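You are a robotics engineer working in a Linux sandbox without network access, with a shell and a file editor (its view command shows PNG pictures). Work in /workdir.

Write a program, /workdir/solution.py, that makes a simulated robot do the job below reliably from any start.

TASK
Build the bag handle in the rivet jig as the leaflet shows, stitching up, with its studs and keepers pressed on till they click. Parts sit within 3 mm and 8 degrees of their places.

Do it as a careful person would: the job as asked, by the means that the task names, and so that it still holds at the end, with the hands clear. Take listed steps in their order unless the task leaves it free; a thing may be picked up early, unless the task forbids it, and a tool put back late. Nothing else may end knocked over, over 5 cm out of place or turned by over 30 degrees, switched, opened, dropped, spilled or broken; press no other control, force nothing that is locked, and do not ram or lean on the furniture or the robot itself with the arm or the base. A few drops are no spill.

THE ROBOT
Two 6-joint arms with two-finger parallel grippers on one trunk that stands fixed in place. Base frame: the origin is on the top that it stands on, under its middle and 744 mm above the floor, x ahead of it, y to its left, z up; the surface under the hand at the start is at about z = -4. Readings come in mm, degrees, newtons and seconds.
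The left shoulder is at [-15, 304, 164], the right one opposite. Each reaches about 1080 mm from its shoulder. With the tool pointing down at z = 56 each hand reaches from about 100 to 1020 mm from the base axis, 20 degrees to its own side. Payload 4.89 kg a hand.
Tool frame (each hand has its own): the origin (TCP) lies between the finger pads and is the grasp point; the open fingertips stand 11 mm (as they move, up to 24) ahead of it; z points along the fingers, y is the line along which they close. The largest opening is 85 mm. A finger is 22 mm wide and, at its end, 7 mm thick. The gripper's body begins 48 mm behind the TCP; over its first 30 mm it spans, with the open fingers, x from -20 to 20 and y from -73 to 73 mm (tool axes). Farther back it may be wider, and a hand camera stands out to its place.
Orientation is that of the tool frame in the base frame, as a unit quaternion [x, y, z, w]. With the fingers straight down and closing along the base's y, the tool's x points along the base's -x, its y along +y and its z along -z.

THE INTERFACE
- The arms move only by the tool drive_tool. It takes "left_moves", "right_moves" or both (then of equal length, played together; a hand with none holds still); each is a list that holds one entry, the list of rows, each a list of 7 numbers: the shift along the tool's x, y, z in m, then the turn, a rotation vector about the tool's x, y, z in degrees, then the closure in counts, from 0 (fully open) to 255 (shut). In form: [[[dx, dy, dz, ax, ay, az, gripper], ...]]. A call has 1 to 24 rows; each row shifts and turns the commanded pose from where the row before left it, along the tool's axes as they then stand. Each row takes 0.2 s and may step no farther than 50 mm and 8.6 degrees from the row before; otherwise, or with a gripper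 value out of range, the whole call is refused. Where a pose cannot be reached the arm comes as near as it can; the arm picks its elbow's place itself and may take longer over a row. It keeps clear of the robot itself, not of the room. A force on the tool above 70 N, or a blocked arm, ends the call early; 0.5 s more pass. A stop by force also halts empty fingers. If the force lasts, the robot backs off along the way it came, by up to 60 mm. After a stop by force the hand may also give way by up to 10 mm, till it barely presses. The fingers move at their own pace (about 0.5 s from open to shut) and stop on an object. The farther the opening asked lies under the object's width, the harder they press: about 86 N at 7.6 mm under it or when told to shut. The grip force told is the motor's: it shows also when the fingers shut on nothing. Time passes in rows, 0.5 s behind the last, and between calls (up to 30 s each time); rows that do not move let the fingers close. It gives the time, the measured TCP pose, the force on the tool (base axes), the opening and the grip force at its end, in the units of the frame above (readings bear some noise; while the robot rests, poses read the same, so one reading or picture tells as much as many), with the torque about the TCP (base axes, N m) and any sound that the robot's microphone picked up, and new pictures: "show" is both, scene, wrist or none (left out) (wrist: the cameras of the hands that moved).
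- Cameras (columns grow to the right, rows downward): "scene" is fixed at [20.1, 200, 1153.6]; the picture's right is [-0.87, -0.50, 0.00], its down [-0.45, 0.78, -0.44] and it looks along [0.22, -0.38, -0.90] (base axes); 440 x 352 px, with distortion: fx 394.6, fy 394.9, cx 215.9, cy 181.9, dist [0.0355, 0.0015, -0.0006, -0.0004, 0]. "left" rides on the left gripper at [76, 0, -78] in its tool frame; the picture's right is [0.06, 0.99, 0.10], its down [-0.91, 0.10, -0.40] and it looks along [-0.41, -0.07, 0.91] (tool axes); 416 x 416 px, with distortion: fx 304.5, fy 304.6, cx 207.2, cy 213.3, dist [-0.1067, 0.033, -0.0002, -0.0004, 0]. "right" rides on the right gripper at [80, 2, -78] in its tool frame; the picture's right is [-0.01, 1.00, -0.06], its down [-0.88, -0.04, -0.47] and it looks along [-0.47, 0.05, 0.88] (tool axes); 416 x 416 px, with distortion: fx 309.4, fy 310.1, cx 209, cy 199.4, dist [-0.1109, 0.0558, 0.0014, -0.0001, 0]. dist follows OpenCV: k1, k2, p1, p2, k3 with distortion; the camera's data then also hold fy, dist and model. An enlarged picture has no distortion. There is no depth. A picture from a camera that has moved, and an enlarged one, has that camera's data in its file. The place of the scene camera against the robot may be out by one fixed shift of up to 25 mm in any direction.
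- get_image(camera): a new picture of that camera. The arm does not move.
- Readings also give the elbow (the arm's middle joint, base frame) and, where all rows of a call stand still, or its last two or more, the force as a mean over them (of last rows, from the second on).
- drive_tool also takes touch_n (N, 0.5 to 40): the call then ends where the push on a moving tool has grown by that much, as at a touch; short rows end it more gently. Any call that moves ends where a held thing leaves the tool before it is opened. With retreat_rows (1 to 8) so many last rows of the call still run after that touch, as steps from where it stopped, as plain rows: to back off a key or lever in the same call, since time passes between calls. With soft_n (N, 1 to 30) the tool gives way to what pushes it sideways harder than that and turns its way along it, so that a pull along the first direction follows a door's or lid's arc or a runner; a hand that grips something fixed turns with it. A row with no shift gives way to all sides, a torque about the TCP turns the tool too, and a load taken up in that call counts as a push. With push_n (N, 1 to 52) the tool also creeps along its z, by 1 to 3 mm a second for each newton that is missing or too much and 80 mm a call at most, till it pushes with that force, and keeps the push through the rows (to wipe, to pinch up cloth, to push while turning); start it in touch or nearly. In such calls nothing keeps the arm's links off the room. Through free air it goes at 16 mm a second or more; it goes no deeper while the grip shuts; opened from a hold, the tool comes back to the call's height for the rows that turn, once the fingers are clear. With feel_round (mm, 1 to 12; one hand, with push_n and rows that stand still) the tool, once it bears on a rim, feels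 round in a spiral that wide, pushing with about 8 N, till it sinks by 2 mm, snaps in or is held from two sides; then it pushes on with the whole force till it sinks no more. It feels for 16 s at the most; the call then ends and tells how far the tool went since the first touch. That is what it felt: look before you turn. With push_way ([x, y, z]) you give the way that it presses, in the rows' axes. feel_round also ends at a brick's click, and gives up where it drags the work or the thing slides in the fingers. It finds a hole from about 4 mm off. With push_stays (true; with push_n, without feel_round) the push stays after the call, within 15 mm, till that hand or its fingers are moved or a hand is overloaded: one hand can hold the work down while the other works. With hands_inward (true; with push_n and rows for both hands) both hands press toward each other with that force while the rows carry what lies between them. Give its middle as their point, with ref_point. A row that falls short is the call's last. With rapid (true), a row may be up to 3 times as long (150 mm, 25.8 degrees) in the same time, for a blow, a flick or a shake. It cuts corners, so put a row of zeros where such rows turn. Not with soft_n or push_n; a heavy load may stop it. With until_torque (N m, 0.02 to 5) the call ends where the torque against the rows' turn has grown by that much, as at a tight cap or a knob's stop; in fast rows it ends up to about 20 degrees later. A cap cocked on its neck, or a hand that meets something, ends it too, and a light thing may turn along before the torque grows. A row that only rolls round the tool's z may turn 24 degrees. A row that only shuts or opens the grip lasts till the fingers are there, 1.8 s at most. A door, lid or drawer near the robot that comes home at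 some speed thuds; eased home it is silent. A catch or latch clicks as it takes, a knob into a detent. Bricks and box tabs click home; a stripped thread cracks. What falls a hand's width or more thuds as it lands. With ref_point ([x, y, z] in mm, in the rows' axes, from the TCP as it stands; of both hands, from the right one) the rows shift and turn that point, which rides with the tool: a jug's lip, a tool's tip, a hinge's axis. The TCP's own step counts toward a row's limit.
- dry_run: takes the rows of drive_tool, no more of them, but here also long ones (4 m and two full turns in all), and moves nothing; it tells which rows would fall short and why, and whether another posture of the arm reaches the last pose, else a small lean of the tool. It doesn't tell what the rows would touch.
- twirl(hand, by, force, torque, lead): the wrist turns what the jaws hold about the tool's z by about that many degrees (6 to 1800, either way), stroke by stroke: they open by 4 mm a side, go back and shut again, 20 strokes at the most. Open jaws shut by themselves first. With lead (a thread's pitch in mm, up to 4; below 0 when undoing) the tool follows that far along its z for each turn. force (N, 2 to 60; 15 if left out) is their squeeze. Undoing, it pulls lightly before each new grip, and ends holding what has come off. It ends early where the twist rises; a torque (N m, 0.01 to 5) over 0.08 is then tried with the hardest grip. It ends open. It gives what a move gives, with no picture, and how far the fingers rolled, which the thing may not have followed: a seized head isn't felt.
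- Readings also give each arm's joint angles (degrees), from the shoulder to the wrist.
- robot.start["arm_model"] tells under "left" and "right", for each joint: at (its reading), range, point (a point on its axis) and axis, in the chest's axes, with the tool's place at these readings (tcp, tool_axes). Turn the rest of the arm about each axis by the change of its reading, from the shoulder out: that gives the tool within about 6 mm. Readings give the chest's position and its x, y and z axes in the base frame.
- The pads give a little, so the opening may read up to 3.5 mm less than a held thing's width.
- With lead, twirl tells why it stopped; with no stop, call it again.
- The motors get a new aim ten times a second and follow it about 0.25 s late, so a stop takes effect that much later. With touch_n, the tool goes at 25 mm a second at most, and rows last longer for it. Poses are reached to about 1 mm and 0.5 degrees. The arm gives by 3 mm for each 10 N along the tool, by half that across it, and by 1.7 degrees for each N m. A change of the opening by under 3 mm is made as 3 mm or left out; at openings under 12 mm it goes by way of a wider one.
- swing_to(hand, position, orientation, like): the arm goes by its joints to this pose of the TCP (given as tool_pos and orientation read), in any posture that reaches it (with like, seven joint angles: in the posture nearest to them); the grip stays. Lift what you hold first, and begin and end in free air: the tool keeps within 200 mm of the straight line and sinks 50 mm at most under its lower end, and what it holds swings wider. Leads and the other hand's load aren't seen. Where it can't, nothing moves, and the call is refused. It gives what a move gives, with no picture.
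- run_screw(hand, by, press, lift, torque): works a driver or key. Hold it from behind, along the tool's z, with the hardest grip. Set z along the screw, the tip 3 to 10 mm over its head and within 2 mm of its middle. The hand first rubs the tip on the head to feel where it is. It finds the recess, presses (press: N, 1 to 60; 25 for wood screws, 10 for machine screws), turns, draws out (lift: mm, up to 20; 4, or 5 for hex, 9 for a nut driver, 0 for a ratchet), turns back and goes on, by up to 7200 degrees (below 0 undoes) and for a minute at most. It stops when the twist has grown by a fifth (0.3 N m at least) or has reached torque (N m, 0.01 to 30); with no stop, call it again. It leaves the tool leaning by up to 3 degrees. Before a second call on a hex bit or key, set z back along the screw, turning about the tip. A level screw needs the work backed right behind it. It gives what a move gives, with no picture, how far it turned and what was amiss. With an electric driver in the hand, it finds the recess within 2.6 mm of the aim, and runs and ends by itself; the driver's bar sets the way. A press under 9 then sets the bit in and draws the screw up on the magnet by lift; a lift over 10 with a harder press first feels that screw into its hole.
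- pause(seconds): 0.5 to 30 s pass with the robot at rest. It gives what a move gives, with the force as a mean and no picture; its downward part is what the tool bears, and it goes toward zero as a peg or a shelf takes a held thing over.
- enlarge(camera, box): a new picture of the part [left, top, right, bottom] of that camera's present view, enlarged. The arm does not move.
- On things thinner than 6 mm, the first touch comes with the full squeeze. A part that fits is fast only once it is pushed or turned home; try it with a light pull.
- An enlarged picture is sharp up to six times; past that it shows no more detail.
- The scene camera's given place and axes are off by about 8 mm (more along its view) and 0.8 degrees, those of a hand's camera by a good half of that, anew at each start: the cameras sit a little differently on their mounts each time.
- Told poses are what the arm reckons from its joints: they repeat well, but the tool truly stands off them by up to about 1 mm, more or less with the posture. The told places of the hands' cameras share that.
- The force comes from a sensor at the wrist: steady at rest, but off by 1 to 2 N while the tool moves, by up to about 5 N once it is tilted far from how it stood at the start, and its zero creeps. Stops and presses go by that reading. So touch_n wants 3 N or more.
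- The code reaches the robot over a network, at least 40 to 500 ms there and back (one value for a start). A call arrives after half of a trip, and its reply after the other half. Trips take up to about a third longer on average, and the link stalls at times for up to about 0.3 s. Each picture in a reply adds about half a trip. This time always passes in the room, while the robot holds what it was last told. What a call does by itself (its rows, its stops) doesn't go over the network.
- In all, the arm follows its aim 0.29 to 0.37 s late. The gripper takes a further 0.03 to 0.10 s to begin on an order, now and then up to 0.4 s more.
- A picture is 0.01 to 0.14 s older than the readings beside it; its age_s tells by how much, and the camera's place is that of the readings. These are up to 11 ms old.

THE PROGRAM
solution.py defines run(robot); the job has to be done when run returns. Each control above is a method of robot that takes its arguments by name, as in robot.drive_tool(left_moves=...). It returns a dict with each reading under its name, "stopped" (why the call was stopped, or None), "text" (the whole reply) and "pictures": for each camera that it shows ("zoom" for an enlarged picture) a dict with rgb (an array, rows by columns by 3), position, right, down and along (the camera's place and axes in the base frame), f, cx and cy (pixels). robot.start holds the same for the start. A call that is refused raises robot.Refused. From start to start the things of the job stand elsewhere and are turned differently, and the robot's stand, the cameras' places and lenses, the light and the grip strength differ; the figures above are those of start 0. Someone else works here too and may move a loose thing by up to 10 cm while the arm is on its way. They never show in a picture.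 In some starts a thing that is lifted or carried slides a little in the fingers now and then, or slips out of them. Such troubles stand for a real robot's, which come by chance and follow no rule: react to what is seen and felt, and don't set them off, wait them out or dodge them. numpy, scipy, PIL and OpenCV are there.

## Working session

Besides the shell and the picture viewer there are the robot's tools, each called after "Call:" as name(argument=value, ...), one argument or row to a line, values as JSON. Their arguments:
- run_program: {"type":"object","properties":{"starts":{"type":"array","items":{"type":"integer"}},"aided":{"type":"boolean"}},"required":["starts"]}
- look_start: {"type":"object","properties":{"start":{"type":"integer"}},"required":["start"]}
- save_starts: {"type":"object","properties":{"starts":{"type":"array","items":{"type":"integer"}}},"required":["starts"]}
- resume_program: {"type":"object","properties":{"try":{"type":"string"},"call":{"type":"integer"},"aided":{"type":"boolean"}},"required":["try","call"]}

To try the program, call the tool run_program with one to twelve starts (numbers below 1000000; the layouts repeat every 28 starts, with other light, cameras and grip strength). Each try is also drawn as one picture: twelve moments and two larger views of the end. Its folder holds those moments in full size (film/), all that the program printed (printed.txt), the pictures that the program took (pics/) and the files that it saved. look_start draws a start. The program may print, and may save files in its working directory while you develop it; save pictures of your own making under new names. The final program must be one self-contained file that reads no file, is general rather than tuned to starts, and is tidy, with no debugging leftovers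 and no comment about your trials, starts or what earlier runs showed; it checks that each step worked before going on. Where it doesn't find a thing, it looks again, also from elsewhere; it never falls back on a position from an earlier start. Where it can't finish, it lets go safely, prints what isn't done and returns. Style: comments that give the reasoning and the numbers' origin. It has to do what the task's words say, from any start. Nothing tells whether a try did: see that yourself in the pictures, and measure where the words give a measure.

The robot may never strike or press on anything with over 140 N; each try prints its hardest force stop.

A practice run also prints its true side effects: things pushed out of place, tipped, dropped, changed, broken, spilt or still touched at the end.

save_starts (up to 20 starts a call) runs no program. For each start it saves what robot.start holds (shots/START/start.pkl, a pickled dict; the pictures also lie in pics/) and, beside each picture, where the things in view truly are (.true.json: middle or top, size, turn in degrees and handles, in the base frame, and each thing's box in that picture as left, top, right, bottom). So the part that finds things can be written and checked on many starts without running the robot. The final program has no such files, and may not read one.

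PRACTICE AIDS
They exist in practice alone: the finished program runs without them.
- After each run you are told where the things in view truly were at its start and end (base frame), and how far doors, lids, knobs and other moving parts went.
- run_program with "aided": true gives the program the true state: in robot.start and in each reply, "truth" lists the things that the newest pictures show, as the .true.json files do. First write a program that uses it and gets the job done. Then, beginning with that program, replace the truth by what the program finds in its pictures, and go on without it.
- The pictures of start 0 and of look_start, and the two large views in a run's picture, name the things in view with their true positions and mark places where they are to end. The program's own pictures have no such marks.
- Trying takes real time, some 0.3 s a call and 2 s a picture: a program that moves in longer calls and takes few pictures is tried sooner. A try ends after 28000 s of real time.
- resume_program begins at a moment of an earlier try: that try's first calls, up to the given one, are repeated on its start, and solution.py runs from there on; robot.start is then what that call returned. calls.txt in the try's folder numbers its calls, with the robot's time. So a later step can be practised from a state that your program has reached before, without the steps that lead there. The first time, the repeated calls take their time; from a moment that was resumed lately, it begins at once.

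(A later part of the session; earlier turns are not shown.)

```bash
cd /workdir && cat src/42_jig.py src/48_fit.py
```

```text
# ---------------------------------------------------------------------------------------------
# The jig, and calibrating a hand camera on it
# ---------------------------------------------------------------------------------------------
# Sizes of the kit, measured in calibrated close-ups. The whole kit comes a few percent larger or
# smaller; that one factor ("scale") is read off the spacing of the pockets.
PLATE = (396.0, 81.0)
PLATE_TOP, BAR_TOP = 8.0, 22.0  # above the table
POCKETS = np.array([-120.0, -55.0, 0.0, 55.0, 120.0])  # along the bar, from right to left
POCKET_RADIUS, POCKET_DEPTH = 7.0, 3.0
RIM_DEPTH = 0.8  # the rim that a pocket shows lies this far under the top that the fingers feel
GUIDES = corners((-132, -32, 32, 132), (-16, 16))  # pins, 8 by 6 mm, that flank the strips
SCREWS = corners((-186, 186), (-29, 29))


class Jig:
    """The jig as one hand sees it: middle pocket (on top of the bar), bearing of the bar, scale."""

    def __init__(self, numbers):
        self.numbers = np.array(numbers, float)
        self.middle, self.yaw, self.scale = self.numbers[:3], numbers[3], numbers[4]
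        self.table = self.middle[2] - BAR_TOP * self.scale

    def at(self, points):
        """Base-frame places of points given along, across and above the bar."""
        return self.middle + self.scale * np.asarray(points) @ turn("z", self.yaw).T

    def pockets(self):
        return self.at(corners(POCKETS, [0], [-RIM_DEPTH]))

    def covers(self, points, spare=0.0):
        offset = (points - self.middle) @ turn("z", self.yaw)[:, :2] / self.scale
        return (np.abs(offset) < np.array(PLATE) / 2 + spare).all(-1)

    def slabs(self):
        """The corners of the plate and of the bar."""
        x, y = np.array(PLATE) / 2
        return [self.at(corners((-x, x), (-y, y), (-BAR_TOP, PLATE_TOP - BAR_TOP))),
                self.at(corners((-170, 170), (-12.5, 12.5), (PLATE_TOP - BAR_TOP, 0)))]

    def fittings(self):
        """The corners of the guides and of the screws."""
        boxes = [corners((x - 4, x + 4), (y - 3, y + 3), (-14, 11)) for x, y in GUIDES]
        boxes += [corners((x - 5, x + 5), (y - 5, y + 5), [-13]) for x, y in SCREWS]
        return [self.at(box) for box in boxes]

    def guides(self):
        return rods(*((*self.at([(x, y, -11), (x, y, 8)]), 4, 4) for x, y in GUIDES))

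    def balls(self):
        """Balls along the rim of the plate, the edges of the bar and the guides."""
        x, y = np.array(PLATE) / 2 - 3
        rim = self.at([(x, y, -17), (x, -y, -17), (-x, -y, -17), (-x, y, -17), (x, y, -17)])
        bar = [self.at([(-163, side, -7), (163, side, -7)]) for side in (-5, 5)]
        return np.vstack([rods(*((a, b, 3, 70) for a, b in zip(rim, rim[1:])),
                               *((a, b, 7, 50) for a, b in bar)), self.guides()])


def rectangles(view, mask, least_area):
    """For each blob of the mask: middle, length, width, bearing, area, and if it is seen whole."""
    labels, _ = ndimage.label(mask)
    unseen = ndimage.binary_dilation(~view.seen, iterations=2, border_value=1)
    found = []
    for number, window in enumerate(ndimage.find_objects(labels), 1):
        cells = np.argwhere(labels[window] == number) + [w.start for w in window]
        if len(cells) * view.grain ** 2 >= least_area:
            middle, sides, angle = cv2.minAreaRect(np.int32(cells))
            yaw = bearing(view.axes[0]) + angle + (90 if sides[1] > sides[0] else 0)
            found.append(Blob(view.place(middle), (max(sides) + 1) * view.grain,
                              (min(sides) + 1) * view.grain, yaw, len(cells) * view.grain ** 2,
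                              not unseen[tuple(cells.T)].any()))
    return found


def find_plate(view):
    """The blob of the jig's blue plate, whole or in part, or None."""
    warmth = view.colours[..., 1]
    blue, wood = np.percentile(warmth[view.seen], (1, 60))
    # Grey things (bar, floor, walls) lie about half way from wood to blue.
    mask = (warmth < wood - max(0.68 * (wood - blue), 0.4)) & view.seen
    mask = ndimage.binary_closing(mask, iterations=3) | mask
    blobs = [blob for blob in rectangles(view, mask, 4000) if 0.8 < blob.width / PLATE[1] < 1.25]
    return max(blobs, key=lambda blob: blob.area, default=None)


def find_ring(picture, middle, radius, reach, signed=True):
    """The middle of a round rim within `reach` of where it is expected, or None.

    A pocket is shaded inside all round (`signed`); a hole may show anything that lies under it.
    """
    grain = radius / 30
    view = TopView(picture, middle, reach + 1.4 * radius, grain)
    layers = cv2.GaussianBlur(view.colours, (0, 0), 1.2)[..., :1 if signed else 3]
    angles = np.linspace(0, 2 * np.pi, 48, endpoint=False)
    spokes = np.c_[np.cos(angles), np.sin(angles)]

    def steps(centres, radii):
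        """Outward change of colour along each spoke, between the given radii."""
        cells = (centres[:, None, None] + spokes[:, None] * radii[:, None])[..., ::-1]
        change = np.diff(picture.sample(layers, cells), axis=2)
        seen = picture.sample(np.float32(view.seen), cells).min(2) > 0.99
        return (change[..., 0] if signed else np.linalg.norm(change, axis=3)) * seen[..., None]

    offsets = np.arange(-reach, reach, 2.5 * grain) / grain
    centres = np.array(list(itertools.product(offsets, offsets))) + len(layers) // 2
    coarse = steps(centres, np.array([25.0, 28.5, 32.0, 35.5])).max(2)
    centre, size = centres[np.sqrt(coarse.clip(0, 0.3)).mean(1).argmax()], 30.0
    for band in (6, 3):
        radii = size + np.arange(-band, band + 0.1, 0.25)
        edge = ndimage.gaussian_filter1d(steps(centre[None], radii)[0], 2, axis=1)
        found = radii[edge.argmax(1)] + 0.125
        usable = edge.max(1) > 0
        if usable.sum() < 30:
            return None
        fit = optimize.least_squares(lambda c: (spokes @ c[:2] + c[2] - found)[usable],
                                     (0, 0, size), loss="cauchy", f_scale=0.5)
        centre, size = centre + fit.x[:2], fit.x[2]
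    if (np.abs(fit.fun) < 1.2).sum() < 30 or not 25 < size < 35:
        return None
    RINGS.append(size * grain)
    return view.place(centre)


def find_pockets(picture, jig, reach):
    """Sightings (picture, pocket, pixel) of the pockets that the picture shows."""
    rims = [(index, find_ring(picture, middle, POCKET_RADIUS * jig.scale, reach))
            for index, middle in enumerate(jig.pockets()) if picture.shows(middle, 10)]
    return [(picture, index, picture.project(rim)) for index, rim in rims if rim is not None]


def adjust(sightings, rough):
    """The camera's mounting error and the jig that explain the sightings, and their misses (mm)."""
    # What is known beforehand: the mount to 5 mm and 0.5 degrees, the jig to about 10 mm.
    prior = np.r_[np.zeros(6), rough.numbers]
    doubt = np.array([5, 5, 5, 0.5, 0.5, 0.5, 15, 15, 6, 3, 0.04])

    def misses(x):
        pockets = Jig(x[6:]).pockets()
        return np.array([(picture.project(pockets[index], x[:6]) - pixel) / picture.focal
                         * np.linalg.norm(pockets[index] - picture.told_place)
                         for picture, index, pixel in sightings])

    def weighed(x):
        return np.r_[misses(x).ravel() / 0.2, (x - prior) / doubt]  # a sighting is good to 0.2 mm

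    x = optimize.least_squares(weighed, prior, x_scale=doubt, loss="soft_l1").x
    return x[:6], Jig(x[6:]), np.linalg.norm(misses(x), axis=1)


# ---------------------------------------------------------------------------------------------
# Fitting a part's outline to a close-up
# ---------------------------------------------------------------------------------------------
SHOWS_RIMS = 0.2  # a face that is turned to the camera less than this (cosine) shows no rims


class Edges:
    """The colour edges of a picture, for fitting a part that lies about where `part` does."""

    def __init__(self, picture, part):
        self.picture = picture
        self.per_mm = picture.focal[0] / np.linalg.norm(part.middle() - picture.pose()[0])
        self.blur = max(0.16 * self.per_mm, 0.8)
        self.bright, self.warmth, _ = cv2.split(colours(picture.rgb, self.blur))
        rgb = cv2.GaussianBlur(np.float32(picture.rgb), (0, 0), self.blur)
        if part.name == "black":  # wipe out the stitching, which outshines the edge beside it
            brush = cv2.getStructuringElement(cv2.MORPH_ELLIPSE, (int(4 * self.per_mm) | 1,) * 2)
            rgb = cv2.morphologyEx(rgb, cv2.MORPH_OPEN, brush)
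        # Relative changes of brightness, warmth and redness. Dividing by a broad mean, rather
        # than taking logarithms, leaves a blurred edge where it is.
        level = cv2.GaussianBlur(rgb, (0, 0), 6 * self.blur) + 10
        mix = np.float32([[1 / 3, 1.2, 1.2], [1 / 3, 0, -1.2], [1 / 3, -1.2, 0]])
        gx, gy = (cv2.Sobel(rgb, -1, *way) / level @ mix for way in ((1, 0), (0, 1)))
        self.tensor = np.dstack([(gx * gx).sum(2), 2 * (gx * gy).sum(2), (gy * gy).sum(2)])
        self.tensor /= np.median(self.tensor[..., ::2]) + 1e-7  # in units of the picture's grain
        self.hidden = np.float32(picture.fingers(0.6))

    def across(self, pixels, normals, tensor=None):
        """Edge strength across the outline: `pixels` holds a row for each of its points."""
        tensor = self.picture.sample(self.tensor if tensor is None else tensor, pixels)
        x, y = normals.T
        return np.sqrt(np.einsum("ijk,ki->ij", tensor, [x * x, x * y, y * y]).clip(0))

    def inside(self, part):
        return self.picture.cover([part.at(body) for body in part.kind.bodies])

    def brassy(self, part):
        """Whether the part is of a much warmer colour than the grey or blue around it."""
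        inside = self.inside(part)
        around = self.picture.cover([part.box(3)]) & ~inside
        return inside.any() and (np.percentile(self.warmth[inside], 70)
                                 > np.percentile(self.warmth[around], 30) + 0.4)

    def glinting(self, part):
        """Whether a lamp is mirrored in the part: nothing matt comes as near to white."""
        return (self.bright[self.inside(part)] > math.log(175)).any()

    def stitched(self, part):
        """Whether bright lines run along the strip where its stitching should be."""
        lines = [part.at(corners(range(-130, 130), (-y, y), [LEATHER]))
                 for y in STITCHING + np.array([-3, -1, 0, 1])]
        pixels = self.picture.project(np.array(lines))
        seen = self.picture.shows(lines[2]) & (self.picture.sample(self.hidden, pixels[2]) == 0)
        plain, *tried = self.picture.sample(self.bright, pixels[:, seen]).sum(1)
        return max(tried) - plain > 0.15 * seen.sum()  # stitching gives about 0.7

    def facing(self, part):
        """1 if the part's top faces the camera, -1 if its underside does."""
        toward = self.picture.pose()[0] - part.p
        return toward @ part.R[:, 2] / np.linalg.norm(toward)

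    def outline(self, part):
        """Points (part's frame) on its visible outline and rims, and their normals (picture)."""
        picture, loops, hulls = self.picture, [], []
        for body in part.kind.bodies:
            pixels = np.float32(picture.project(part.at(body)))
            order = cv2.convexHull(pixels, returnPoints=False)[:, 0]
            loops.append(evenly(body[order], int(12 * np.sqrt(np.ptp(body, axis=0).sum()))))
            hulls.append(pixels[order])
        loops += [rim for rim, side in part.kind.rims if side * self.facing(part) > SHOWS_RIMS]
        points, normals = [], []
        for index, loop in enumerate(loops):
            pixels = picture.project(part.at(loop))
            along = np.roll(pixels, 1, 0) - np.roll(pixels, -1, 0)
            free = picture.shows(part.at(loop)) & (picture.sample(self.hidden, pixels) == 0)
            for hull in (hulls[:index] + hulls[index + 1:]) if index < len(hulls) else ():
                free &= [cv2.pointPolygonTest(hull, tuple(pixel), True) < -0.1 for pixel in pixels]
            points.append(loop[free])
            normals.append((along[:, ::-1] * (1, -1) / np.hypot(*along.T)[:, None])[free])
        return np.vstack(points), np.vstack(normals)

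    def search(self, seeds, ways, reach):
        """The seeds, each shifted along two ways to where it meets most edges; the best first."""
        step = max(np.sqrt(np.prod(reach)) / 14, 0.3)
        shifts = corners(*(np.arange(-r, r + step / 2, step) for r in reach)) @ ways
        tensor = cv2.GaussianBlur(self.tensor, (0, 0), 0.4 * step * self.per_mm)
        found = []
        for seed in seeds:
            points, normals = self.outline(seed)
            if len(points) < 20:
                found.append((0, seed))
                continue
            skip = len(points) // 90 + 1
            pixels = self.picture.project(seed.at(points[::skip])[:, None] + shifts)
            strength = self.across(pixels, normals[::skip], tensor)
            scores = (strength / (strength + 8)).mean(0)
            found.append((scores.max(), seed.moved(shifts[scores.argmax()])))
        return [part for _, part in sorted(found, key=lambda pair: -pair[0])]

    def snap_to(self, part, band):
        """Outline points, their normals and the edges' pixels within `band` mm; the share found."""
        points, normals = self.outline(part)
        if len(points) < 20:
            return points[:0], normals[:0], normals[:0], 0.0
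        offsets = np.linspace(-1, 1, 41) * max(band * self.per_mm, 1.5)
        pixels = self.picture.project(part.at(points))[:, None] + normals[:, None] * offsets[:, None]
        strength = self.across(pixels, normals)
        peak = strength.argmax(1)
        edges = pixels[range(len(peak)), peak]
        # An edge has to stand out of the grain, and run along the outline to within 30 degrees.
        crossing = self.across(edges[:, None], normals[:, ::-1] * (1, -1))[:, 0]
        found = (peak % 40 > 0) & (strength.max(1) > np.maximum(3.5, 1.7 * crossing))
        return points[found], normals[found], edges[found], found.mean()

    def refine(self, part, axes, doubt, prior=None):
        """The pose near `part` that fits the edges; its trust is the share of them found.

        `doubt` says how far (mm, degrees) it may lie from `prior`, along and about the axes.
        """
        def posed(x):
            spin = cv2.Rodrigues(axes @ np.radians(x[3:]))[0]
            return Part(part.name, prior.p + axes @ x[:3], spin @ prior.R, part.scale)

        def misses(x):
            return ((self.picture.project(posed(x).at(points)) - edges) * normals).sum(1) / self.blur

        prior = prior or part
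        x = np.r_[(part.p - prior.p) @ axes,
                  Rotation.from_matrix(part.R @ prior.R.T).as_rotvec(degrees=True) @ axes]
        for band in (2.5, 1.6) * (part.kind.holes > 1) + (1.0, 0.6, 0.4):
            points, normals, edges, _ = self.snap_to(posed(x), band)
            for _ in range(4):  # Gauss-Newton, in which stray edges count little
                miss = misses(x)
                slopes = np.transpose([(misses(x + step) - miss) / 0.01 for step in 0.01 * np.eye(6)])
                weighed = slopes.T * 0.5 / (1 + (2 * miss / max(band, 1) ** 2) ** 2)
                pull = np.diag(1 / np.square(doubt))
                x = x - np.linalg.solve(weighed @ slopes + pull, weighed @ miss + pull @ x)
        fitted = posed(x)
        fitted.trust = self.snap_to(fitted, 0.3)[3]
        return fitted


def evenly(loop, count):
    """So many points at even steps round a closed line."""
    loop = np.vstack([loop, loop[:1]])
    run = np.r_[0, np.linalg.norm(np.diff(loop, axis=0), axis=1).cumsum()]
    steps = np.linspace(0, run[-1], count, endpoint=False)
    return np.transpose([np.interp(steps, run, column) for column in loop.T])
```

```bash
cd /workdir && cat src/30_pic.py src/46_spot.py src/40_leaflet.py; cat dev/ed.py dev/common.py dev/fake.py dev/n.sh dev/mis.sh dev/tr.py dev/show.py
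```

```text
# ---------------------------------------------------------------------------------------------
# Pictures
# ---------------------------------------------------------------------------------------------
def fingertip(opening):
    """How far the fingertips stand ahead of the TCP: they swing on 57 mm links, 11 to 24 mm."""
    return 23.9 - 57.0 + np.sqrt(57.0 ** 2 - (opening / 2 - 6.3) ** 2)


def corners(*ranges):
    return np.array(list(itertools.product(*ranges)), float)


class Picture:
    """A hand camera's picture. Its pose follows the hand's present camera calibration."""

    def __init__(self, hand, data):
        self.hand, self.rgb = hand, data["rgb"]
        self.told_place = np.array(data["position"], float)
        self.told_axes = np.c_[data["right"], data["down"], data["along"]]
        self.focal = np.array([data["f"], data.get("fy", data["f"])])
        self.middle = np.array([data["cx"], data["cy"]]) - 0.5  # told from the picture's corner
        self.dist = np.array(data.get("dist", np.zeros(5)), float)
        self.tool_p, self.tool_R, self.opening = hand.p, hand.R, hand.opening

    def pose(self, error=None):
        """The camera's place and axes, given its mounting error (shift in mm, turn in degrees)."""
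        error = self.hand.camera_error if error is None else error
        return (self.told_place + self.told_axes @ error[:3],
                self.told_axes @ cv2.Rodrigues(np.radians(error[3:]))[0])

    def project(self, points, error=None):
        place, axes = self.pose(error)
        seen = (np.asarray(points) - place) @ axes
        flat = seen[..., :2] / np.maximum(seen[..., 2:], 1.0)
        x, y = flat[..., 0], flat[..., 1]
        k1, k2, p1, p2, _ = self.dist
        r2 = np.minimum(x * x + y * y, 2.0)  # the lens model only holds inside the picture
        radial = 1 + k1 * r2 + k2 * r2 * r2
        bent = np.stack([x * radial + 2 * p1 * x * y + p2 * (r2 + 2 * x * x),
                         y * radial + 2 * p2 * x * y + p1 * (r2 + 2 * y * y)], -1)
        return bent * self.focal + self.middle

    def rays(self, pixels):
        bent = (np.reshape(pixels, (-1, 1, 2)) - self.middle) / self.focal
        flat = cv2.undistortPoints(bent, np.eye(3), self.dist)[:, 0]
        return np.c_[flat, np.ones(len(flat))] @ self.pose()[1].T

    def on_level(self, pixels, z):
        """Where the pixels' rays meet the level z."""
        place, rays = self.pose()[0], self.rays(pixels)
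        return place + rays * (z - place[2]) / np.minimum(rays[:, 2:], -0.05)

    def sample(self, image, pixels):
        """The image at any array of pixels. (OpenCV takes them only in rows of limited length.)"""
        shape, depth = np.shape(pixels)[:-1], image.shape[2:]
        rows = np.resize(np.float32(pixels), (math.prod(shape) // 256 + 1, 256, 2))
        values = cv2.remap(image, rows, None, cv2.INTER_LINEAR, borderMode=cv2.BORDER_REPLICATE)
        return values.reshape(-1, *depth)[:math.prod(shape)].reshape(*shape, *depth)

    def shows(self, points, rim=3):
        pixels = self.project(points)
        return ((pixels > rim) & (pixels < np.array(self.rgb.shape[1::-1]) - 1 - rim)).all(-1)

    def cover(self, bodies):
        """Mask of the pixels that convex bodies, each given by its corners, take up."""
        mask = np.zeros(self.rgb.shape[:2], np.uint8)
        for body in bodies:
            outline = cv2.convexHull(np.int32(np.round(self.project(body).clip(-9e3, 9e3) * 16)))
            cv2.fillConvexPoly(mask, outline, 1, shift=4)
        return mask > 0

    def fingers(self, spare=3.0):
        """Mask of the hand's own fingers and body, `spare` mm larger all round."""
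        inner, tip = self.opening / 2 - spare, fingertip(self.opening)
        bodies = [corners((-30, 24 + spare), (-75, 75), (-60, spare - 48))]
        for side in (-1, 1):
            pad = corners((-11 - spare, 11 + spare), (inner, inner + 8 + 2 * spare), [tip + spare])
            root = corners((-11 - spare, 11 + spare), (inner, inner + 17 + 2 * spare), [tip - 38])
            links = np.vstack([corners((-20, 20 + spare), (inner + 2, inner + 34), [tip - 38]),
                               corners((-20, 20 + spare), (6, 76), [-58])])
            bodies += [np.vstack([pad, root]) * (1, side, 1), links * (1, side, 1)]
        return self.cover([body @ self.tool_R.T + self.tool_p for body in bodies])


def colours(rgb, blur=0.8):
    """Log brightness, warmth (red over blue) and redness (red over green) of each pixel.

    Shade, grain and colour casts only add constants here, so the wood looks plain in the ratios.
    """
    red, green, blue = np.moveaxis(np.log(cv2.GaussianBlur(np.float32(rgb), (0, 0), blur) + 4), 2, 0)
    return np.dstack([(red + green + blue) / 3, red - blue, red - green])


class TopView:
    """A picture laid out on a level, rows along the bearing `yaw` and columns to its left."""

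    def __init__(self, picture, middle, half, grain, yaw=0.0):
        self.picture, self.grain = picture, grain
        self.axes = np.array([heading(yaw), heading(yaw + 90)])
        reach = np.round(np.broadcast_to(half, 2) / grain).astype(int)
        self.origin = np.asarray(middle, float) - reach * grain @ self.axes
        self.points = self.place(np.moveaxis(np.indices(2 * reach + 1), 0, 2))
        self.pixels = picture.project(self.points)
        # Blur first where a cell spans several pixels, or the grain of the picture would stay.
        spacing = np.linalg.norm(self.pixels[tuple(reach)] - self.pixels[tuple(reach + 1)]) / 1.4
        self.colours = self.lay(colours(picture.rgb, float(np.clip(spacing / 2, 0.6, 3))))
        self.seen = picture.shows(self.points) & (self.lay(np.float32(picture.fingers())) == 0)

    def place(self, cell):
        return self.origin + np.asarray(cell) * self.grain @ self.axes

    def distance(self, point):
        return np.hypot(self.points[..., 0] - point[0], self.points[..., 1] - point[1])

    def lay(self, image):
        return self.picture.sample(image, self.pixels)


# ---------------------------------------------------------------------------------------------
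# Spotting parts from afar
# ---------------------------------------------------------------------------------------------
def surroundings(view, window):
    """The median colour of the square of `window` mm round each cell."""
    size = int(window / view.grain) | 1
    offset = np.array([4.0, 0.0, 0.0])
    packed = np.uint8(((view.colours - offset) * 64 + 128.5).clip(0, 255))
    nearest = ndimage.distance_transform_edt(~view.seen, return_indices=True)[1]
    return (cv2.medianBlur(packed[tuple(nearest)], size) - 128.0) / 64 + offset


def wood_colour(view):
    """The table's colour: it is the warmest of the large surfaces."""
    cells = view.colours[view.seen]
    return np.median(cells[np.abs(cells[:, 1] - np.percentile(cells[:, 1], 70)) < 0.08], 0)


def spot_metal(view, scale):
    """Posts, studs and keepers in a top view, each as (name, middle, bearing, trust)."""
    tints, camera = view.colours - wood_colour(view), view.picture.pose()[0]
    bright, warm, _ = np.moveaxis(view.colours - surroundings(view, 48), 2, 0)
    # Brass is warmer than wood and steel colder; either may glint. Knots are merely dark.
    contrast = np.hypot(warm / np.where(warm > 0, 0.2, 0.12), bright.clip(0) / 0.4)
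    # Where a part merges with a plate's corner, its brass or its glint still tells.
    brass = (tints[..., 1] > 0.2) & (tints[..., 1] > tints[..., 2] + 0.1)
    glint = ndimage.binary_dilation(ndimage.white_tophat(tints[..., 0], 7) > 0.35, iterations=3)
    found = []
    for mask, weight in ((contrast > 1, 1.0), (brass, 0.9), (glint & ~brass, 0.5)):
        mask = ndimage.binary_fill_holes(ndimage.binary_closing(mask & view.seen))
        for blob in rectangles(view, mask, 40):
            length, width = blob.length / scale, blob.width / scale
            if length > 48 or not 6 < width < 26:
                continue
            distance = view.distance(blob.middle)
            inside = mask & (distance < blob.length / 2)
            rim = view.seen & (np.abs(distance - blob.length / 2 - 7) < 3)
            if not inside.any() or not rim.any():
                continue
            lean = apart(camera, blob.middle) / camera[2]  # seen aslant, a part looks longer
            # A true part is of its size and colour, stands out well and lies on plain ground.
            plainly = (weight * min(1, contrast[inside].max() / 2.2) * (1 if blob.whole else 0.6)
                       * np.exp(-min(tints[rim, 1].std() / 0.2, 0.8) ** 2))
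            cold = tints[inside, 1].mean() < -0.03
            solid = length > 26 and blob.area / scale ** 2 > 270 + 180 * lean
            for name, size, looks in (
                    ("stud", (14 + 4 * lean, 14), 1 if cold else 0.3),
                    ("post", (14 + 10 * lean, 14), 0.3 if cold or solid else 1),
                    ("keeper", (34 + 6 * lean, 14 + 6 * lean), 1 - 0.4 * cold if solid else 0.4)):
                sized = np.exp(-((length - size[0]) / 11) ** 2 - ((width - size[1]) / 8) ** 2)
                found.append((name, blob.middle, blob.yaw + 90, plainly * sized * looks))
    return found


def find_bars(view, shade, length, width, count):
    """The best places of a bar that stands out in `shade`, each as (middle, bearing, trust)."""
    if (shade[view.seen] > 0.6).sum() * view.grain ** 2 < 0.3 * length * width:
        return []
    size = int(np.hypot(*shade.shape))
    shade = np.float32(np.where(view.seen, shade.clip(0, 2), np.nan))
    inner, flank = (int(round(share * width / view.grain)) for share in (0.28, 0.72))
    cells, beyond = int(length / view.grain) | 1, int(20 / view.grain)
    # A ridge all along the bar, and none just beyond its ends.
    kernel = np.r_[np.full(beyond, -0.25 / beyond), np.full(cells, 1 / cells),
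                   np.full(beyond, -0.25 / beyond)]
    yaws, scores = np.arange(0, 180, 900 / length), []
    for yaw in yaws:
        warp = cv2.getRotationMatrix2D((shade.shape[1] / 2, shade.shape[0] / 2), -yaw, 1)
        warp[:, 2] += (size - np.array(shade.shape[::-1])) / 2
        turned = cv2.warpAffine(shade, warp, (size, size), borderValue=np.nan)
        ridge = (np.minimum(np.roll(turned, inner, 1), np.roll(turned, -inner, 1))
                 - np.maximum(np.roll(turned, flank, 1), np.roll(turned, -flank, 1)))
        score = ndimage.correlate1d(np.nan_to_num(ridge.clip(0, 1), nan=0.1), kernel, axis=0)
        scores.append(cv2.warpAffine(score, warp, shade.shape[::-1], flags=cv2.WARP_INVERSE_MAP))
    best, found = np.max(scores, 0), []
    for _ in range(count):
        cell = np.unravel_index(best.argmax(), best.shape)
        found.append((view.place(cell), yaws[np.argmax([s[cell] for s in scores])], best[cell]))
        best = best * (view.distance(view.place(cell)) > 35)
    return found


def spot_leather(view, scale):
    """Strips and tabs in a top view, each as (name, middle, bearing, trust)."""
    bright = (view.colours - surroundings(view, 200))[..., 0]
    _, warm, red = np.moveaxis(view.colours - wood_colour(view), 2, 0)
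    # Each shade is about 1 or more on its leather, and 0 on wood.
    looks = {"beige": ((bright + 2 * (warm + 0.18).clip(None, 0)) / 0.2, 290, 1),
             "black": (-(warm + 0.4 * bright) / 0.25, 290, 1),
             "core": (red / 0.3, 180, 1), "tab": (red / 0.16, 56, 2)}
    found = []
    for name, (shade, length, count) in looks.items():
        for middle, yaw, trust in find_bars(view, shade, length * scale, 25 * scale, count):
            if name == "tab":  # its brass ring, yellower than all else, marks the outer end
                ends = [view.distance(middle + way * scale * heading(yaw)) < 22 for way in (44, -44)]
                yellow = [(warm - red > 0.12)[view.seen & end].sum() for end in ends]
                trust *= np.clip(np.ptp(yellow) * view.grain ** 2 / 150, 0.3, 1)
                yaw += 180 * np.argmax(yellow)
                middle = middle - 7 * scale * heading(yaw)
            found.append((name, middle, yaw, trust))
    return found


# ---------------------------------------------------------------------------------------------
# The leaflet
# ---------------------------------------------------------------------------------------------
# Places on the sheet are in sheet widths, to the right of and up from the middle of its lower
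# edge. Its nine drawings of the jig, each 0.25 long: middle, fall to the right, darkness.
DRAWINGS = [((-0.319, 0.544), 0.076, 1.0), ((0, 0.521), 0.08, 0.5), ((0.319, 0.511), 0.076, 0.5),
            ((-0.319, 0.295), 0.074, 0.5), ((0, 0.298), 0.076, 0.5), ((0.319, 0.305), 0.076, 0.5),
            ((-0.319, 0.096), 0.076, 0.5), ((0, 0.118), 0.076, 1.0), ((0.319, 0.108), 0.0, 1.0)]
# The long strip that hovers over the jig in step 3 and in step 5, from end to end.
STRIP_IN_STEP = {3: ((0.235, 0.585), (0.405, 0.533)), 5: ((-0.085, 0.373), (0.085, 0.322))}
SHEET_HEIGHT, STAND_DEPTH = 0.73, 0.46
SHEET_LEAN = 60.0  # degrees from the table


def on_sheet(sheet, table, places):
    """Base-frame points of places on a sheet (x, y of its foot, bearing of its back, width)."""
    x, y, yaw, width = (np.asarray(sheet, float)[..., i, None] for i in range(4))
    right, up = np.transpose(places)
    back = up * np.cos(np.radians(SHEET_LEAN))
    cos, sin = np.cos(np.radians(yaw)), np.sin(np.radians(yaw))
    return np.stack([x + width * (back * cos + right * sin), y + width * (back * sin - right * cos),
                     table + width * up * np.sin(np.radians(SHEET_LEAN))], -1)


def darkness(picture, reach):
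    """0 on the brightest surface within `reach` pixels, 1 where the picture is black."""
    grey = cv2.GaussianBlur(picture.rgb.astype(np.float32).mean(2), (0, 0), 0.8)
    return 1 - grey / (ndimage.grey_closing(grey, size=reach) + 1)


def match_sheet(picture, table, guesses):
    """The sheet, near the best of the guesses, whose drawings fit the picture, and how well."""
    places, expected = [], []
    for middle, fall, dark in DRAWINGS:
        left, right = np.add(middle, (-0.125, fall / 2)), np.add(middle, (0.125, -fall / 2))
        for point in np.linspace(left, right, 4):
            places += [point, point - (0.01, 0.04)]
            expected += [dark, 0]
        places += [left - (0.035, 0), right + (0.035, 0)]
        expected += [0, 0]
    expected = np.array(expected)
    span = np.ptp(picture.project(on_sheet(np.mean(guesses, 0), table, places))[:, 0])
    ink = cv2.GaussianBlur(darkness(picture, int(span / 9)), (0, 0), span / 90)
    hidden = np.float32(picture.fingers())

    def correlation(sheets):
        points = on_sheet(np.atleast_2d(sheets), table, places)
        pixels = picture.project(points)
        seen = picture.shows(points) & (picture.sample(hidden, pixels) == 0)
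        count = seen.sum(1, keepdims=True) + 1e-6
        a, b = ((v - (v * seen).sum(1, keepdims=True) / count) * seen
                for v in (picture.sample(ink, pixels), expected))
        return ((a * b).sum(1) / np.sqrt((a * a).sum(1) * (b * b).sum(1) + 0.5)
                * np.minimum(1, count[:, 0] / (0.6 * len(places))))

    starts = guesses[np.argsort(-correlation(guesses))[:4]]
    fits = [descend(lambda s: -correlation(s)[0], start, (6, 6, 2, 10)) for start in starts]
    best = min(fits, key=lambda fit: fit.fun)
    return best.x, -best.fun


def read_order(picture, sheet, table):
    """The long strips from the bottom up, or None if steps 3 and 5 do not tell them apart."""
    span = np.ptp(picture.project(on_sheet(sheet, table, [(-0.5, 0.3), (0.5, 0.3)]))[:, 0])
    ink, hidden = darkness(picture, int(span / 9)), np.float32(picture.fingers())
    shade = {}
    for step, ends in STRIP_IN_STEP.items():
        # The drawn strip is thin: try lines a little above and below and keep the darkest.
        lines = np.array([on_sheet(sheet, table, np.linspace(*ends, 15) + (0, rise))
                          for rise in np.linspace(-0.012, 0.012, 13)])
        pixels = picture.project(lines)
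        if not picture.shows(lines).all() or picture.sample(hidden, pixels).any():
            return None
        shade[step] = np.median(picture.sample(ink, pixels), axis=1).max()
    note("shade", shade)
    if abs(shade[3] - shade[5]) < 0.15:  # printed black reads about 0.75, beige about 0.35
        return None
    return ("black", "beige") if shade[3] > shade[5] else ("beige", "black")


def leaflet_corners(sheet, table):
    """The corners of the wedge that the sheet and its stand fill."""
    face = on_sheet(sheet, table, list(itertools.product((-0.5, 0.5), (0, SHEET_HEIGHT))))
    return np.vstack([face, face[::2] + heading(sheet[2]) * sheet[3] * STAND_DEPTH])


def sub(f,a,b):
    f='/workdir/src/'+f; s=open(f).read(); assert s.count(a)==1,(f,a,s.count(a)); open(f,'w').write(s.replace(a,b))
def cut(f,a,b,new):
    f='/workdir/src/'+f; s=open(f).read(); assert s.count(a)==1,(f,a,s.count(a)); i=s.index(a); j=s.index(b,i) if b else len(s); open(f,'w').write(s[:i]+new+s[j:])
import pickle,glob,re,json,os,sys,time
for f in sorted(glob.glob('/workdir/src/*.py')): exec(compile(open(f).read(),f,'exec'))
np.set_printoptions(precision=2,suppress=True,linewidth=200)
class FakeHand:
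    def __init__(s,e): s.p,s.R,s.opening=e['p'],e['R'],e['opening']; s.camera_error=np.array(e.get('error',np.zeros(6))); s.name=e['hand']; s.sign=1 if s.name=='left' else -1
def pic_of(e): return Picture(FakeHand(e),e['data'])
def surveys(pat='runs/009_*'):
    for f in sorted(glob.glob('/workdir/'+pat+'/**/survey.pkl',recursive=True)):
        log,truth=pickle.load(open(f,'rb')); yield int(re.search(r'start(\d+)',f)[1]),log,truth
def tile(ims,cols,out='/workdir/out/a.png',labels=None):
    ims=[np.ascontiguousarray(np.uint8(np.clip(i if i.ndim==3 else np.dstack([i]*3),0,255))[:,:,::-1]) for i in ims]
    h=max(i.shape[0] for i in ims); w=max(i.shape[1] for i in ims)
    ims=[cv2.copyMakeBorder(i,0,h-i.shape[0]+1,0,w-i.shape[1]+1,cv2.BORDER_CONSTANT) for i in ims]
    if labels:
        for i,l in zip(ims,labels): cv2.putText(i,str(l),(2,11),0,0.38,(0,255,255),1)
    while len(ims)%cols: ims.append(ims[0]*0)
    cv2.imwrite(out,np.vstack([np.hstack(ims[i:i+cols]) for i in range(0,len(ims),cols)]))
_T={}
def truth_of(s):
    if not _T:
        def add(k,t):
            L=_T.setdefault(k%28,[])
            if not any(o['name']==t['name'] and apart(o['centre'],t['centre'])<4 for o in L): L.append(t)
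        for k in os.listdir('/workdir/shots'):
            for t in json.load(open(f'/workdir/shots/{k}/pics/000_scene.true.json'))['things']: add(int(k),t)
        for k,log,tr in surveys('runs/*'):
            for t in tr: add(k,t)
    return _T[s%28]
def logs(pat):
    for f in sorted(glob.glob('/workdir/runs/'+pat+'/log.pkl')): yield f.split('/')[-2],pickle.load(open(f,'rb'))
def draw(E,part,size=300,col=(0,255,0)):
    P=E.picture; k=size/416; im=cv2.resize(P.rgb,(size,size),interpolation=cv2.INTER_AREA if k<1 else cv2.INTER_CUBIC)
    im=np.uint8(255*(im/255.)**0.7)
    pts,n=E.outline(part)
    for u,v in np.int32(np.round((P.project(part.at(pts))+.5)*k-.5)).clip(0,size-1): im[v,u]=col
    return im
exec(open('/workdir/dev/common.py').read())
class FakeRobot:
    def __init__(s,k): s.start=pickle.load(open(f'/workdir/shots/{k}/start.pkl','rb'))
def world(k,jig):
    place=Workplace(FakeRobot(k))
    for h in place.hands:
        h.jig=Jig(jig); r=h.rests[0]; h.p,h.R,h.now=r.p,r.R,r
    place.table,place.scale=h.jig.table,h.jig.scale
    return place
#!/bin/bash
# n.sh RUN pattern after [before]
grep -v "no way\|^  dry" /workdir/runs/$1/notes.txt | grep -m1 -B${4:-0} -A$3 "$2" | sed -E 's/ +/ /g; s/([0-9]\.[0-9])[0-9]( [-0-9]|\]| \])/\1\2/g; s/\[ /[/g; s/ \]/]/g' | cut -c1-150
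#!/bin/bash
# mis.sh RUN before after [max lines]
grep -v "no way\|^  dry" /workdir/runs/$1/notes.txt | grep -B${2:-5} -A${3:-0} "MISHAP" | sed -E 's/ +/ /g; s/([0-9]\.[0-9])[0-9]( |\])/\1\2/g; s/\[ /[/g; s/ \]/]/g' | cut -c1-170 | head -${4:-70}
exec(open('/workdir/dev/common.py').read())
T=pickle.load(open(f'/workdir/runs/{sys.argv[1]}/trace.pkl','rb')); a,b=map(float,sys.argv[2:4])
for e in T:
    if a<=e['t']<=b:
        rows=np.array(list(e['rows'].values())[0][0]); P=Posture.of(1 if e['hand']=='left' else -1,e['p'],e['R'])
        print(round(e['t'],1),e['hand'][0],len(rows),e['p'].round(1),P.numbers.round().astype(int),'F',e['force'],'w',e['opening'],e['held'] or '',e['options'] or '',(e['stopped'] or '')[11:70])
exec(open('/workdir/dev/common.py').read())
size=int(sys.argv[1]); ims=[];lab=[]
for a in sys.argv[2:]:
    if '_' in a: (s,log),=logs(a); continue
    i=int(a); e=log[i]; P=pic_of(e)
    if 'fit' in e: f=Part(*e['fit']); ims.append(draw(Edges(P,f),f,size))
    else: ims.append(np.uint8(255*(cv2.resize(P.rgb,(size,size),interpolation=cv2.INTER_AREA)/255.)**.7))
    lab.append(f"{s[9:]}:{i} {e['tag']}")
tile(ims,min(len(ims),1600//size),labels=lab)
```

```bash
cd /workdir && grep -n -B12 -A6 "MISHAP" runs/033_start14/notes.txt | cut -c1-200 | awk '!/no way/ || ++n<=30' | head -120
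```

```text
28-hover post 0.99 [ 546.34 -164.64   -3.02] right 0 5.8 4 (240, 0, 0) t 238.8
29-inspect 36 post [ 547.23 -166.     -3.  ] [ 0.89 -1.36  0.03] yaw 0.0 slant 0.0 trust 0.87 0.87 
30-  grip [0.51 0.06 0.35] w 0.36 40.0 [-0.1 -0.4 -0.1] [ 4.45  0.11 28.41]
31-held 37 [ 4.31  0.41 28.43] [-0.13  0.39  0.03] [ 0.03 -0.08 -0.  ] trust 0.9 0.9 w 6.5
32-held 38 [ 4.08  0.22 28.44] [-0.23 -0.2   0.01] [ 0.02 -0.07 -0.  ] trust 0.93 0.93 w 6.5
33-PLACE post [ 0.47  0.44 -0.11] [ 0.2 -0.3  1.3]
34-   >> 278.3 the right tool went since the first touch: [-0.2, -0.6, 0.0]
35-  felt [ 0.17 -0.26 -0.01] [ 1.2 -0.5  7.4]
36-check 39 post [-0.4  -0.5   0.19] turn 1.93 1.93 trust 0.84
37-hover post 0.95 [ 269.21 -374.27   -3.02] left 0 5.8 4 (40, 0, 0) t 298.4
38-inspect 40 post [ 268.05 -375.25   -3.03] [-1.16 -0.98 -0.01] yaw 0.0 slant 0.0 trust 0.86 0.86 
39-  grip [ 0.01 -0.08 -0.11] w -1.74 0.0 [0.4 0.2 1.1] [ 4.02 -0.03 27.93]
40:MISHAP the rivet post was not gripped as planned [ 265.  -377.9   24.9] 305.9
41-view 41 left [ 300.26 -310.29  138.77] 1225 t 324.6
42-view 42 left [ 298.3  -270.08  195.86] 1169 t 336.9
43-hover post 1.0 [ 268.05 -375.25   -3.07] left 0 5.8 4 (60, 0, 0) t 342.9
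44-inspect 43 post [ 264.32 -372.58   -3.07] [-3.74  2.66 -0.  ] yaw 0.0 slant 0.0 trust 0.0 0.0 stray
45-hover post 0.99 [ 264.01 -433.39   -3.02] left 0 5.8 4 (60, 0, 0) t 346.5
46-inspect 44 post [ 262.72 -433.6    -3.02] [-1.29 -0.21  0.  ] yaw -0.0 slant 0.0 trust 0.91 0.91 stray
--
53-  no way left [277.91  -1.19  82.87] route
54-  no way left [270.73  -1.8   82.87] route
55-  no way left [278.61   0.29  82.87] route
56-  no way left [269.8   -0.46  82.87] route
57-  no way left [278.75   1.92  82.87] route
58-  no way left [269.37   1.12  82.87] route
59-  no way left [278.33   3.5   82.87] route
60-  no way left [269.52   2.75  82.87] route
61-  no way left [277.4    4.84  82.87] route
62-  no way left [276.06   5.78  82.87] route
63-  no way left [274.48   6.21  82.87] route
64-  no way left [272.85   6.07  82.87] route
65:MISHAP the rivet post cannot be brought to the jig in this grip [ 260.2 -437.1   92.2] 358.3
66-  no way left [ 546.09 -170.56   80.88] route
67-  no way left [ 551.75 -164.7    80.88] route
68-  no way left [ 551.92 -166.33   80.88] route
69-  no way left [ 317.9  -297.57   80.89] route
70-  no way left [ 319.53 -297.55   80.89] route
71-  no way left [ 316.35 -297.04   80.89] route
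--
86-  no way left [277.94  -1.09  82.61] route
87-  no way left [270.82  -1.84  82.61] route
88-  no way left [278.6    0.39  82.61] route
89-  no way left [269.86  -0.53  82.61] route
90-  no way left [278.71   2.01  82.61] route
91-  no way left [269.41   1.03  82.61] route
92-  no way left [278.26   3.57  82.61] route
93-  no way left [269.53   2.65  82.61] route
94-  no way left [277.31   4.88  82.61] route
95-  no way left [275.96   5.79  82.61] route
96-  no way left [274.39   6.18  82.61] route
97-  no way left [272.77   6.01  82.61] route
98:MISHAP the rivet post cannot be brought to the jig in this grip [ 261.8 -437.6   92.2] 384.2
--
130:MISHAP the rivet post cannot be brought to the jig in this grip [ 260.9 -437.9   90.8] 410.1
--
162:MISHAP the rivet post cannot be brought to the jig in this grip [ 259.9 -436.4   91.5] 435.8
--
194:MISHAP the rivet post cannot be brought to the jig in this grip [ 261.9 -436.6   90.4] 461.3
--
227:MISHAP the rivet post cannot be brought to the jig in this grip [ 261.  -436.3   90.5] 487.1
--
262:MISHAP the rivet post cannot be brought to the jig in this grip [ 261.1 -437.4   90.6] 512.8
--
295:MISHAP the rivet post cannot be brought to the jig in this grip [ 261.1 -436.3   90.4] 538.4
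```

```bash
cd /workdir && python3 dev/tr.py 033_start14 278 362 | cut -c1-150; sed -n 1,8p runs/033_start14/notes.txt | cut -c1-200; grep calib runs/033_start14/notes.txt | cut -c1-200
```

```text
278.3 r 1 [291.5 -52.7  45.5] [-40 413 287   0  90  -3] F [ 1.2 -0.5  7.4] w 6.5 post {'push_n': 8, 'push_way': [-0.0026010510328615464, 0.00111530825
280.2 r 1 [291.3 -52.8  45.5] [-40 414 287   0  90  -3] F [-0.2  0.3 -0.6] w 14.8   
282.2 r 4 [290.6 -53.6  66.6] [-40 413 309   0  90  -4] F [-0.1 -0.1 -0.4] w 14.8   
284.1 r 2 [287.9 -55.1 102.3] [-40 409 344   0  90  -4] F [ 0.3  0.1 -1. ] w 44.8   
289.3 r 13 [ 388.6 -424.3  335.4] [ 25 301 577   0  90   0] F [ 0.8  0.2 -0.5] w 44.8   
295.7 l 24 [ 389.1 -141.2  131.9] [-48 637 374   0  90 -59] F [ 0.3  0.1 -0.3] w 34.0   
298.4 l 8 [ 266.1 -376.5   80.2] [-66 811 322   0  90 -74] F [0.6 1.  0.2] w 34.0   
302.5 l 9 [ 265.3 -377.6   43.6] [-66 813 286   0  90 -74] F [-0.1 -0.2  0.7] w 25.3  {'touch_n': 8} 
304.4 l 4 [ 265.  -377.9   25.1] [-66 813 267   0  90 -74] F [0.2 0.3 0.7] w 25.3  {'touch_n': 6} 
305.9 l 1 [ 265.  -377.9   24.9] [-66 813 267   0  90 -74] F [0.4 0.2 1.1] w 4.4   
307.5 l 1 [ 265.  -377.9   24.9] [-66 813 267   0  90 -74] F [0.2 0.3 0.8] w 12.3   
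309.4 l 4 [ 264.9 -377.5   49.1] [-66 813 291   0  90 -74] F [ 0.7  0.  -0.4] w 12.3   
315.8 l 24 [344.3 111.9 145.2] [-25 380 386   2  85 -19] F [ 0.4  0.6 -0.6] w 85.1   
321.7 l 24 [359.9 -37.4 153.7] [-34 473 381   8  71 113] F [ 0.6 -1.4 -1.7] w 85.1   
324.6 l 9 [ 299.8 -310.8  138.8] [-56 708 366   8  71 113] F [ 1.2 -1.6 -0.1] w 85.1   
331.9 l 24 [ 297.8 -287.1  161. ] [-61 683 398  12  91 -29] F [ 0.  -1.4 -0.9] w 85.1   
336.9 l 19 [ 298.9 -270.2  195.9] [ -66  666  421   15  106 -135] F [ 0.6 -1.3 -1.4] w 85.1   
342.9 l 17 [ 265.9 -378.9   80. ] [-66 814 322   0  90 -54] F [0.7 0.1 0.1] w 34.4   
346.5 l 3 [ 261.8 -436.7   80.1] [-68 870 322   0  90 -52] F [ 1.   0.3 -0.6] w 34.4   
351.1 l 9 [ 260.9 -436.5   43.4] [-68 869 285   0  90 -52] F [-0.1  0.6 -0.4] w 24.3  {'touch_n': 8} 
353.1 l 4 [ 260.4 -437.2   25.5] [-68 870 268   0  90 -52] F [-0.3  0.   0.2] w 24.3  {'touch_n': 6} 
354.7 l 1 [ 260.6 -437.2   25.6] [-68 870 268   0  90 -52] F [-0.2  0.2  2.5] w 6.5   
356.5 l 3 [ 260.3 -437.2   33.1] [-68 870 275   0  90 -52] F [0.7 0.5 0.1] w 6.5 post  
358.3 l 3 [ 260.2 -437.1   92.2] [-68 870 334   0  90 -52] F [ 0.3 -0.9 -0.2] w 6.5 post  
361.4 l 2 [ 261.  -437.8   80.5] [-68 876 322  -1  91 -51] F [0.5 0.2 0.4] w 6.5 post  
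border left 736.05 472.05
border right 718.86 498.03
rests [25, 0, 60, -60, 100, -100, 140, -140]
rests [25, 0, 60, -60, 100, -100, 140, -140]
shade {3: np.float32(0.7855914), 5: np.float32(0.47747615)}
leaflet [545.62  40.07  12.38 422.85] 0.96 ('black', 'beige')
plate Blob(middle=array([273.84,   2.84,   4.  ]), length=418.76531982421875, width=84.55535125732422, yaw=103.87370204925537, area=22740.0, whole=True)
calib left 9 27 [-0.61  1.02 -3.59  0.05 -0.02 -0.04] [274.06   1.52  20.16 103.93   1.06] 1.06 miss 0.09 0.19 r 7.0
calib left 9 27 [-0.61  1.02 -3.59  0.05 -0.02 -0.04] [274.06   1.52  20.16 103.93   1.06] 1.06 miss 0.09 0.19 r 7.0
calib right 9 26 [-2.42  4.23 -3.35  0.11 -0.08 -0.06] [274.17   1.29  20.26 103.89   1.06] 1.06 miss 0.09 0.18 r 6.97
```

```bash
cd /workdir && ls runs | cut -c1-3 | sort | uniq -c | tail -12 | tr '\n' ' '; cat > dev/st1.py <<'E'
import glob,re,collections,numpy as np
np.set_printoptions(precision=1,suppress=True,linewidth=200)
D=collections.defaultdict(list)
for f in sorted(glob.glob('/workdir/runs/03[0-9]_*/notes.txt')):
    last=None
    for l in open(f):
        m=re.match(r'(PLACE (\w+)|  felt) \[([^\]]*)\]',l)
        if m:
            v=np.array(m[3].split(),float)
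            if m[2]: last=m[2]; D[last].append(v[2])
            else: D[last+' felt'].append(v[2])
for k,v in D.items(): v=np.sort(v); print(k,len(v),v[:3],np.percentile(v,(10,50,90)),v[-9:])
E
python3 dev/st1.py; grep -n "^check" runs/033_start22/notes.txt runs/033_start23/notes.txt | sed -E 's/ +/ /g; s/runs.033_//; s/.notes.txt//' | cut -c1-110
```

```text
      1 022       1 023       1 024       1 025       6 026       1 027       1 028       3 029       1 030       1 031       1 032      12 033 post 79 [-0.9 -0.6 -0.5] [-0.3  0.6 16.3] [16.3 16.4 16.4 16.4 16.5 16.5 16.8 17.3 19.5]
post felt 79 [-2.3 -2.  -1.6] [-0.8  0.2 16.3] [16.2 16.3 16.3 16.3 16.3 16.4 16.5 16.6 17.1]
beige 11 [-0.5 -0.2  0. ] [-0.2  0.5  2.2] [0.  0.1 0.2 0.5 0.7 1.5 1.8 2.2 4.4]
core 20 [-0.3  0.1  0.2] [0.2 3.3 6.9] [ 5.1  5.3  5.5  5.8  6.2  6.3  6.9  7.1 10.4]
tab 25 [-0.5 -0.5 -0.4] [-0.3  0.6  4.2] [1.7 1.8 2.5 4.  4.  4.2 4.2 4.9 6. ]
black 15 [-0.5 -0.4 -0.1] [-0.3  0.4  6.6] [0.4 0.4 1.7 4.5 4.5 5.3 6.6 6.7 7.9]
stud 92 [0.9 0.9 1.5] [ 2.  5. 15.] [15.  15.  15.1 15.1 15.2 15.2 15.2 15.2 15.3]
stud felt 18 [-1.2 -0.7 -0.1] [-0.3  1.2  2.7] [1.3 1.9 1.9 1.9 2.  2.4 2.6 2.8 3. ]
keeper 18 [-0.6  0.1  0.1] [0.1 1.1 1.9] [1.2 1.2 1.3 1.4 1.5 1.5 1.8 2.  2.2]
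tab felt 6 [-0.5  3.1  3.4] [1.3 3.5 4.1] [-0.5  3.1  3.4  3.7  3.9  4.3]
black felt 6 [1.7 2.8 4.2] [2.3 4.3 6. ] [1.7 2.8 4.2 4.4 5.4 6.6]
core felt 10 [1.  4.  4.4] [3.7 4.8 5.4] [4.  4.4 4.5 4.8 4.9 5.  5.1 5.4 5.7]
beige felt 1 [3.3] [3.3 3.3 3.3] [3.3]
start22:23:check 30 post [-0.22 -0.75 0.02] turn 2.08 2.08 trust 0.44
start22:24:check 31 post [0.4 1.56 0.05] turn 2.05 2.04 trust 0.51
start22:25:check 32 post [0.5 0.18 0.05] turn 1.8 1.8 trust 0.52
start22:197:check 75 post [ 0.51 0.03 -0.17] turn 1.35 1.35 trust 0.76
start22:206:check 79 post [ 0.25 0.15 -0.01] turn 0.08 0.08 trust 0.74
start22:217:check 84 post [ 0.56 0.22 -0.09] turn 0.17 0.17 trust 0.72
start22:226:check 88 post [ 0.09 -0.32 -0.04] turn 1.77 1.77 trust 0.64
start22:259:check 99 post [ 0.87 -0.29 0.02] turn 2.19 2.19 trust 0.6
start22:264:check 102 post [ 0.3 0.22 -0.15] turn 0.54 0.54 trust 0.71
start22:265:check 103 post [ 0.27 0.11 -0.01] turn 0.23 0.23 trust 0.76
start22:266:check 104 post [ 0.41 0.21 -0.28] turn 0.55 0.55 trust 0.73
start22:267:check 105 post [-0.22 0.3 0.06] turn 0.2 0.2 trust 0.66
start22:268:check 106 post [ 0.53 -0.3 0.08] turn 1.92 1.92 trust 0.56
start22:284:check 110 black [-1.06 -0.28 0.6 ] turn 0.42 0.21 trust 0.73
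start22:316:check 119 core [0.4 0.05 0.7 ] turn 0.16 0.15 trust 0.62
start22:324:check 123 tab [-0.27 0.66 -0.9 ] turn 0.33 0.01 trust 0.76
start22:334:check 127 tab [ 0.86 -0.74 0.98] turn 0.78 0.04 trust 0.37
start22:335:check 128 tab [-0.25 -0.35 0.37] turn 0.09 0.03 trust 0.41
start22:345:check 132 beige [-0.65 -0.56 1.13] turn 0.54 0.05 trust 0.73
start23:23:check 31 post [ 0.44 0.23 -0.06] turn 0.59 0.59 trust 0.89
start23:32:check 35 post [-0.32 -0.72 -0.21] turn 0.14 0.14 trust 0.74
start23:41:check 39 post [-0.24 -0.6 -0.23] turn 0.1 0.1 trust 0.77
start23:50:check 43 post [-0.35 -0.87 -0.24] turn 0.41 0.41 trust 0.72
start23:60:check 47 post [ 0.6 -0.13 -0.01] turn 1.3 1.3 trust 0.57
start23:80:check 53 black [-2.79 0.09 0.21] turn 0.42 0.33 trust 0.71
start23:81:check 54 black [ 2.35 -0.19 1.57] turn 0.2 0.2 trust 0.68
start23:82:check 55 black [-0.86 -1.54 1.14] turn 0.82 0.17 trust 0.68
start23:133:check 69 core [-0.33 -0.57 -1.86] turn 0.43 0.42 trust 0.8
start23:140:check 73 tab [ 0.24 -0.29 -0.26] turn 0.11 0.02 trust 0.67
start23:172:check 82 tab [0.88 0.3 0.35] turn 1.23 0.02 trust 0.55
start23:180:check 86 beige [-0.36 -0.27 1.14] turn 0.51 0.5 trust 0.92
```

```bash
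cd /workdir && sed -i "s#for f in sorted(glob.glob('/workdir/runs/03\[0-9\]_\*/notes.txt')):#for f in [f for f in sorted(glob.glob('/workdir/runs/'+sys.argv[1]+'_*/notes.txt')) if not any(a in f for a in sys.argv[2:])]:#; s/^import glob,/import sys,glob,/" dev/st1.py && python3 dev/st1.py '033' start22 start23; python3 dev/show.py 260 033_start22 30 31 32 99 106 88 033_start23 47 43 53 54 55 69
```

```text
post 47 [-0.9 -0.6 -0.4] [-0.3  0.4  2.3] [1.7 1.9 2.1 2.2 2.4 2.8 6.1 6.5 7.2]
post felt 47 [-2.3 -2.  -1.6] [-1.2 -0.   0.8] [0.7 0.7 0.7 0.8 0.8 0.8 1.5 2.  2.1]
beige 9 [-0.5 -0.2  0. ] [-0.2  0.2  1.6] [-0.5 -0.2  0.   0.1  0.2  0.5  0.7  1.5  1.8]
core 9 [0.1 0.2 0.3] [0.2 0.4 1.6] [0.1 0.2 0.3 0.3 0.4 1.4 1.5 1.6 1.7]
tab 18 [-0.5 -0.2 -0.2] [-0.2  0.5  2.1] [0.5 0.6 0.8 0.8 1.1 1.7 1.8 2.5 6. ]
black 9 [-0.5 -0.4 -0.1] [-0.4 -0.   0.6] [-0.5 -0.4 -0.1 -0.1 -0.   0.2  0.4  0.4  1.7]
stud 45 [0.9 1.8 1.8] [1.9 2.5 5.2] [4.6 4.7 4.9 5.1 5.2 5.2 5.2 5.3 6.9]
stud felt 16 [-1.2 -0.7 -0.1] [-0.4  1.   2.7] [0.8 1.1 1.3 1.9 1.9 1.9 2.6 2.8 3. ]
keeper 18 [-0.6  0.1  0.1] [0.1 1.1 1.9] [1.2 1.2 1.3 1.4 1.5 1.5 1.8 2.  2.2]
tab felt 1 [-0.5] [-0.5 -0.5 -0.5] [-0.5]
```

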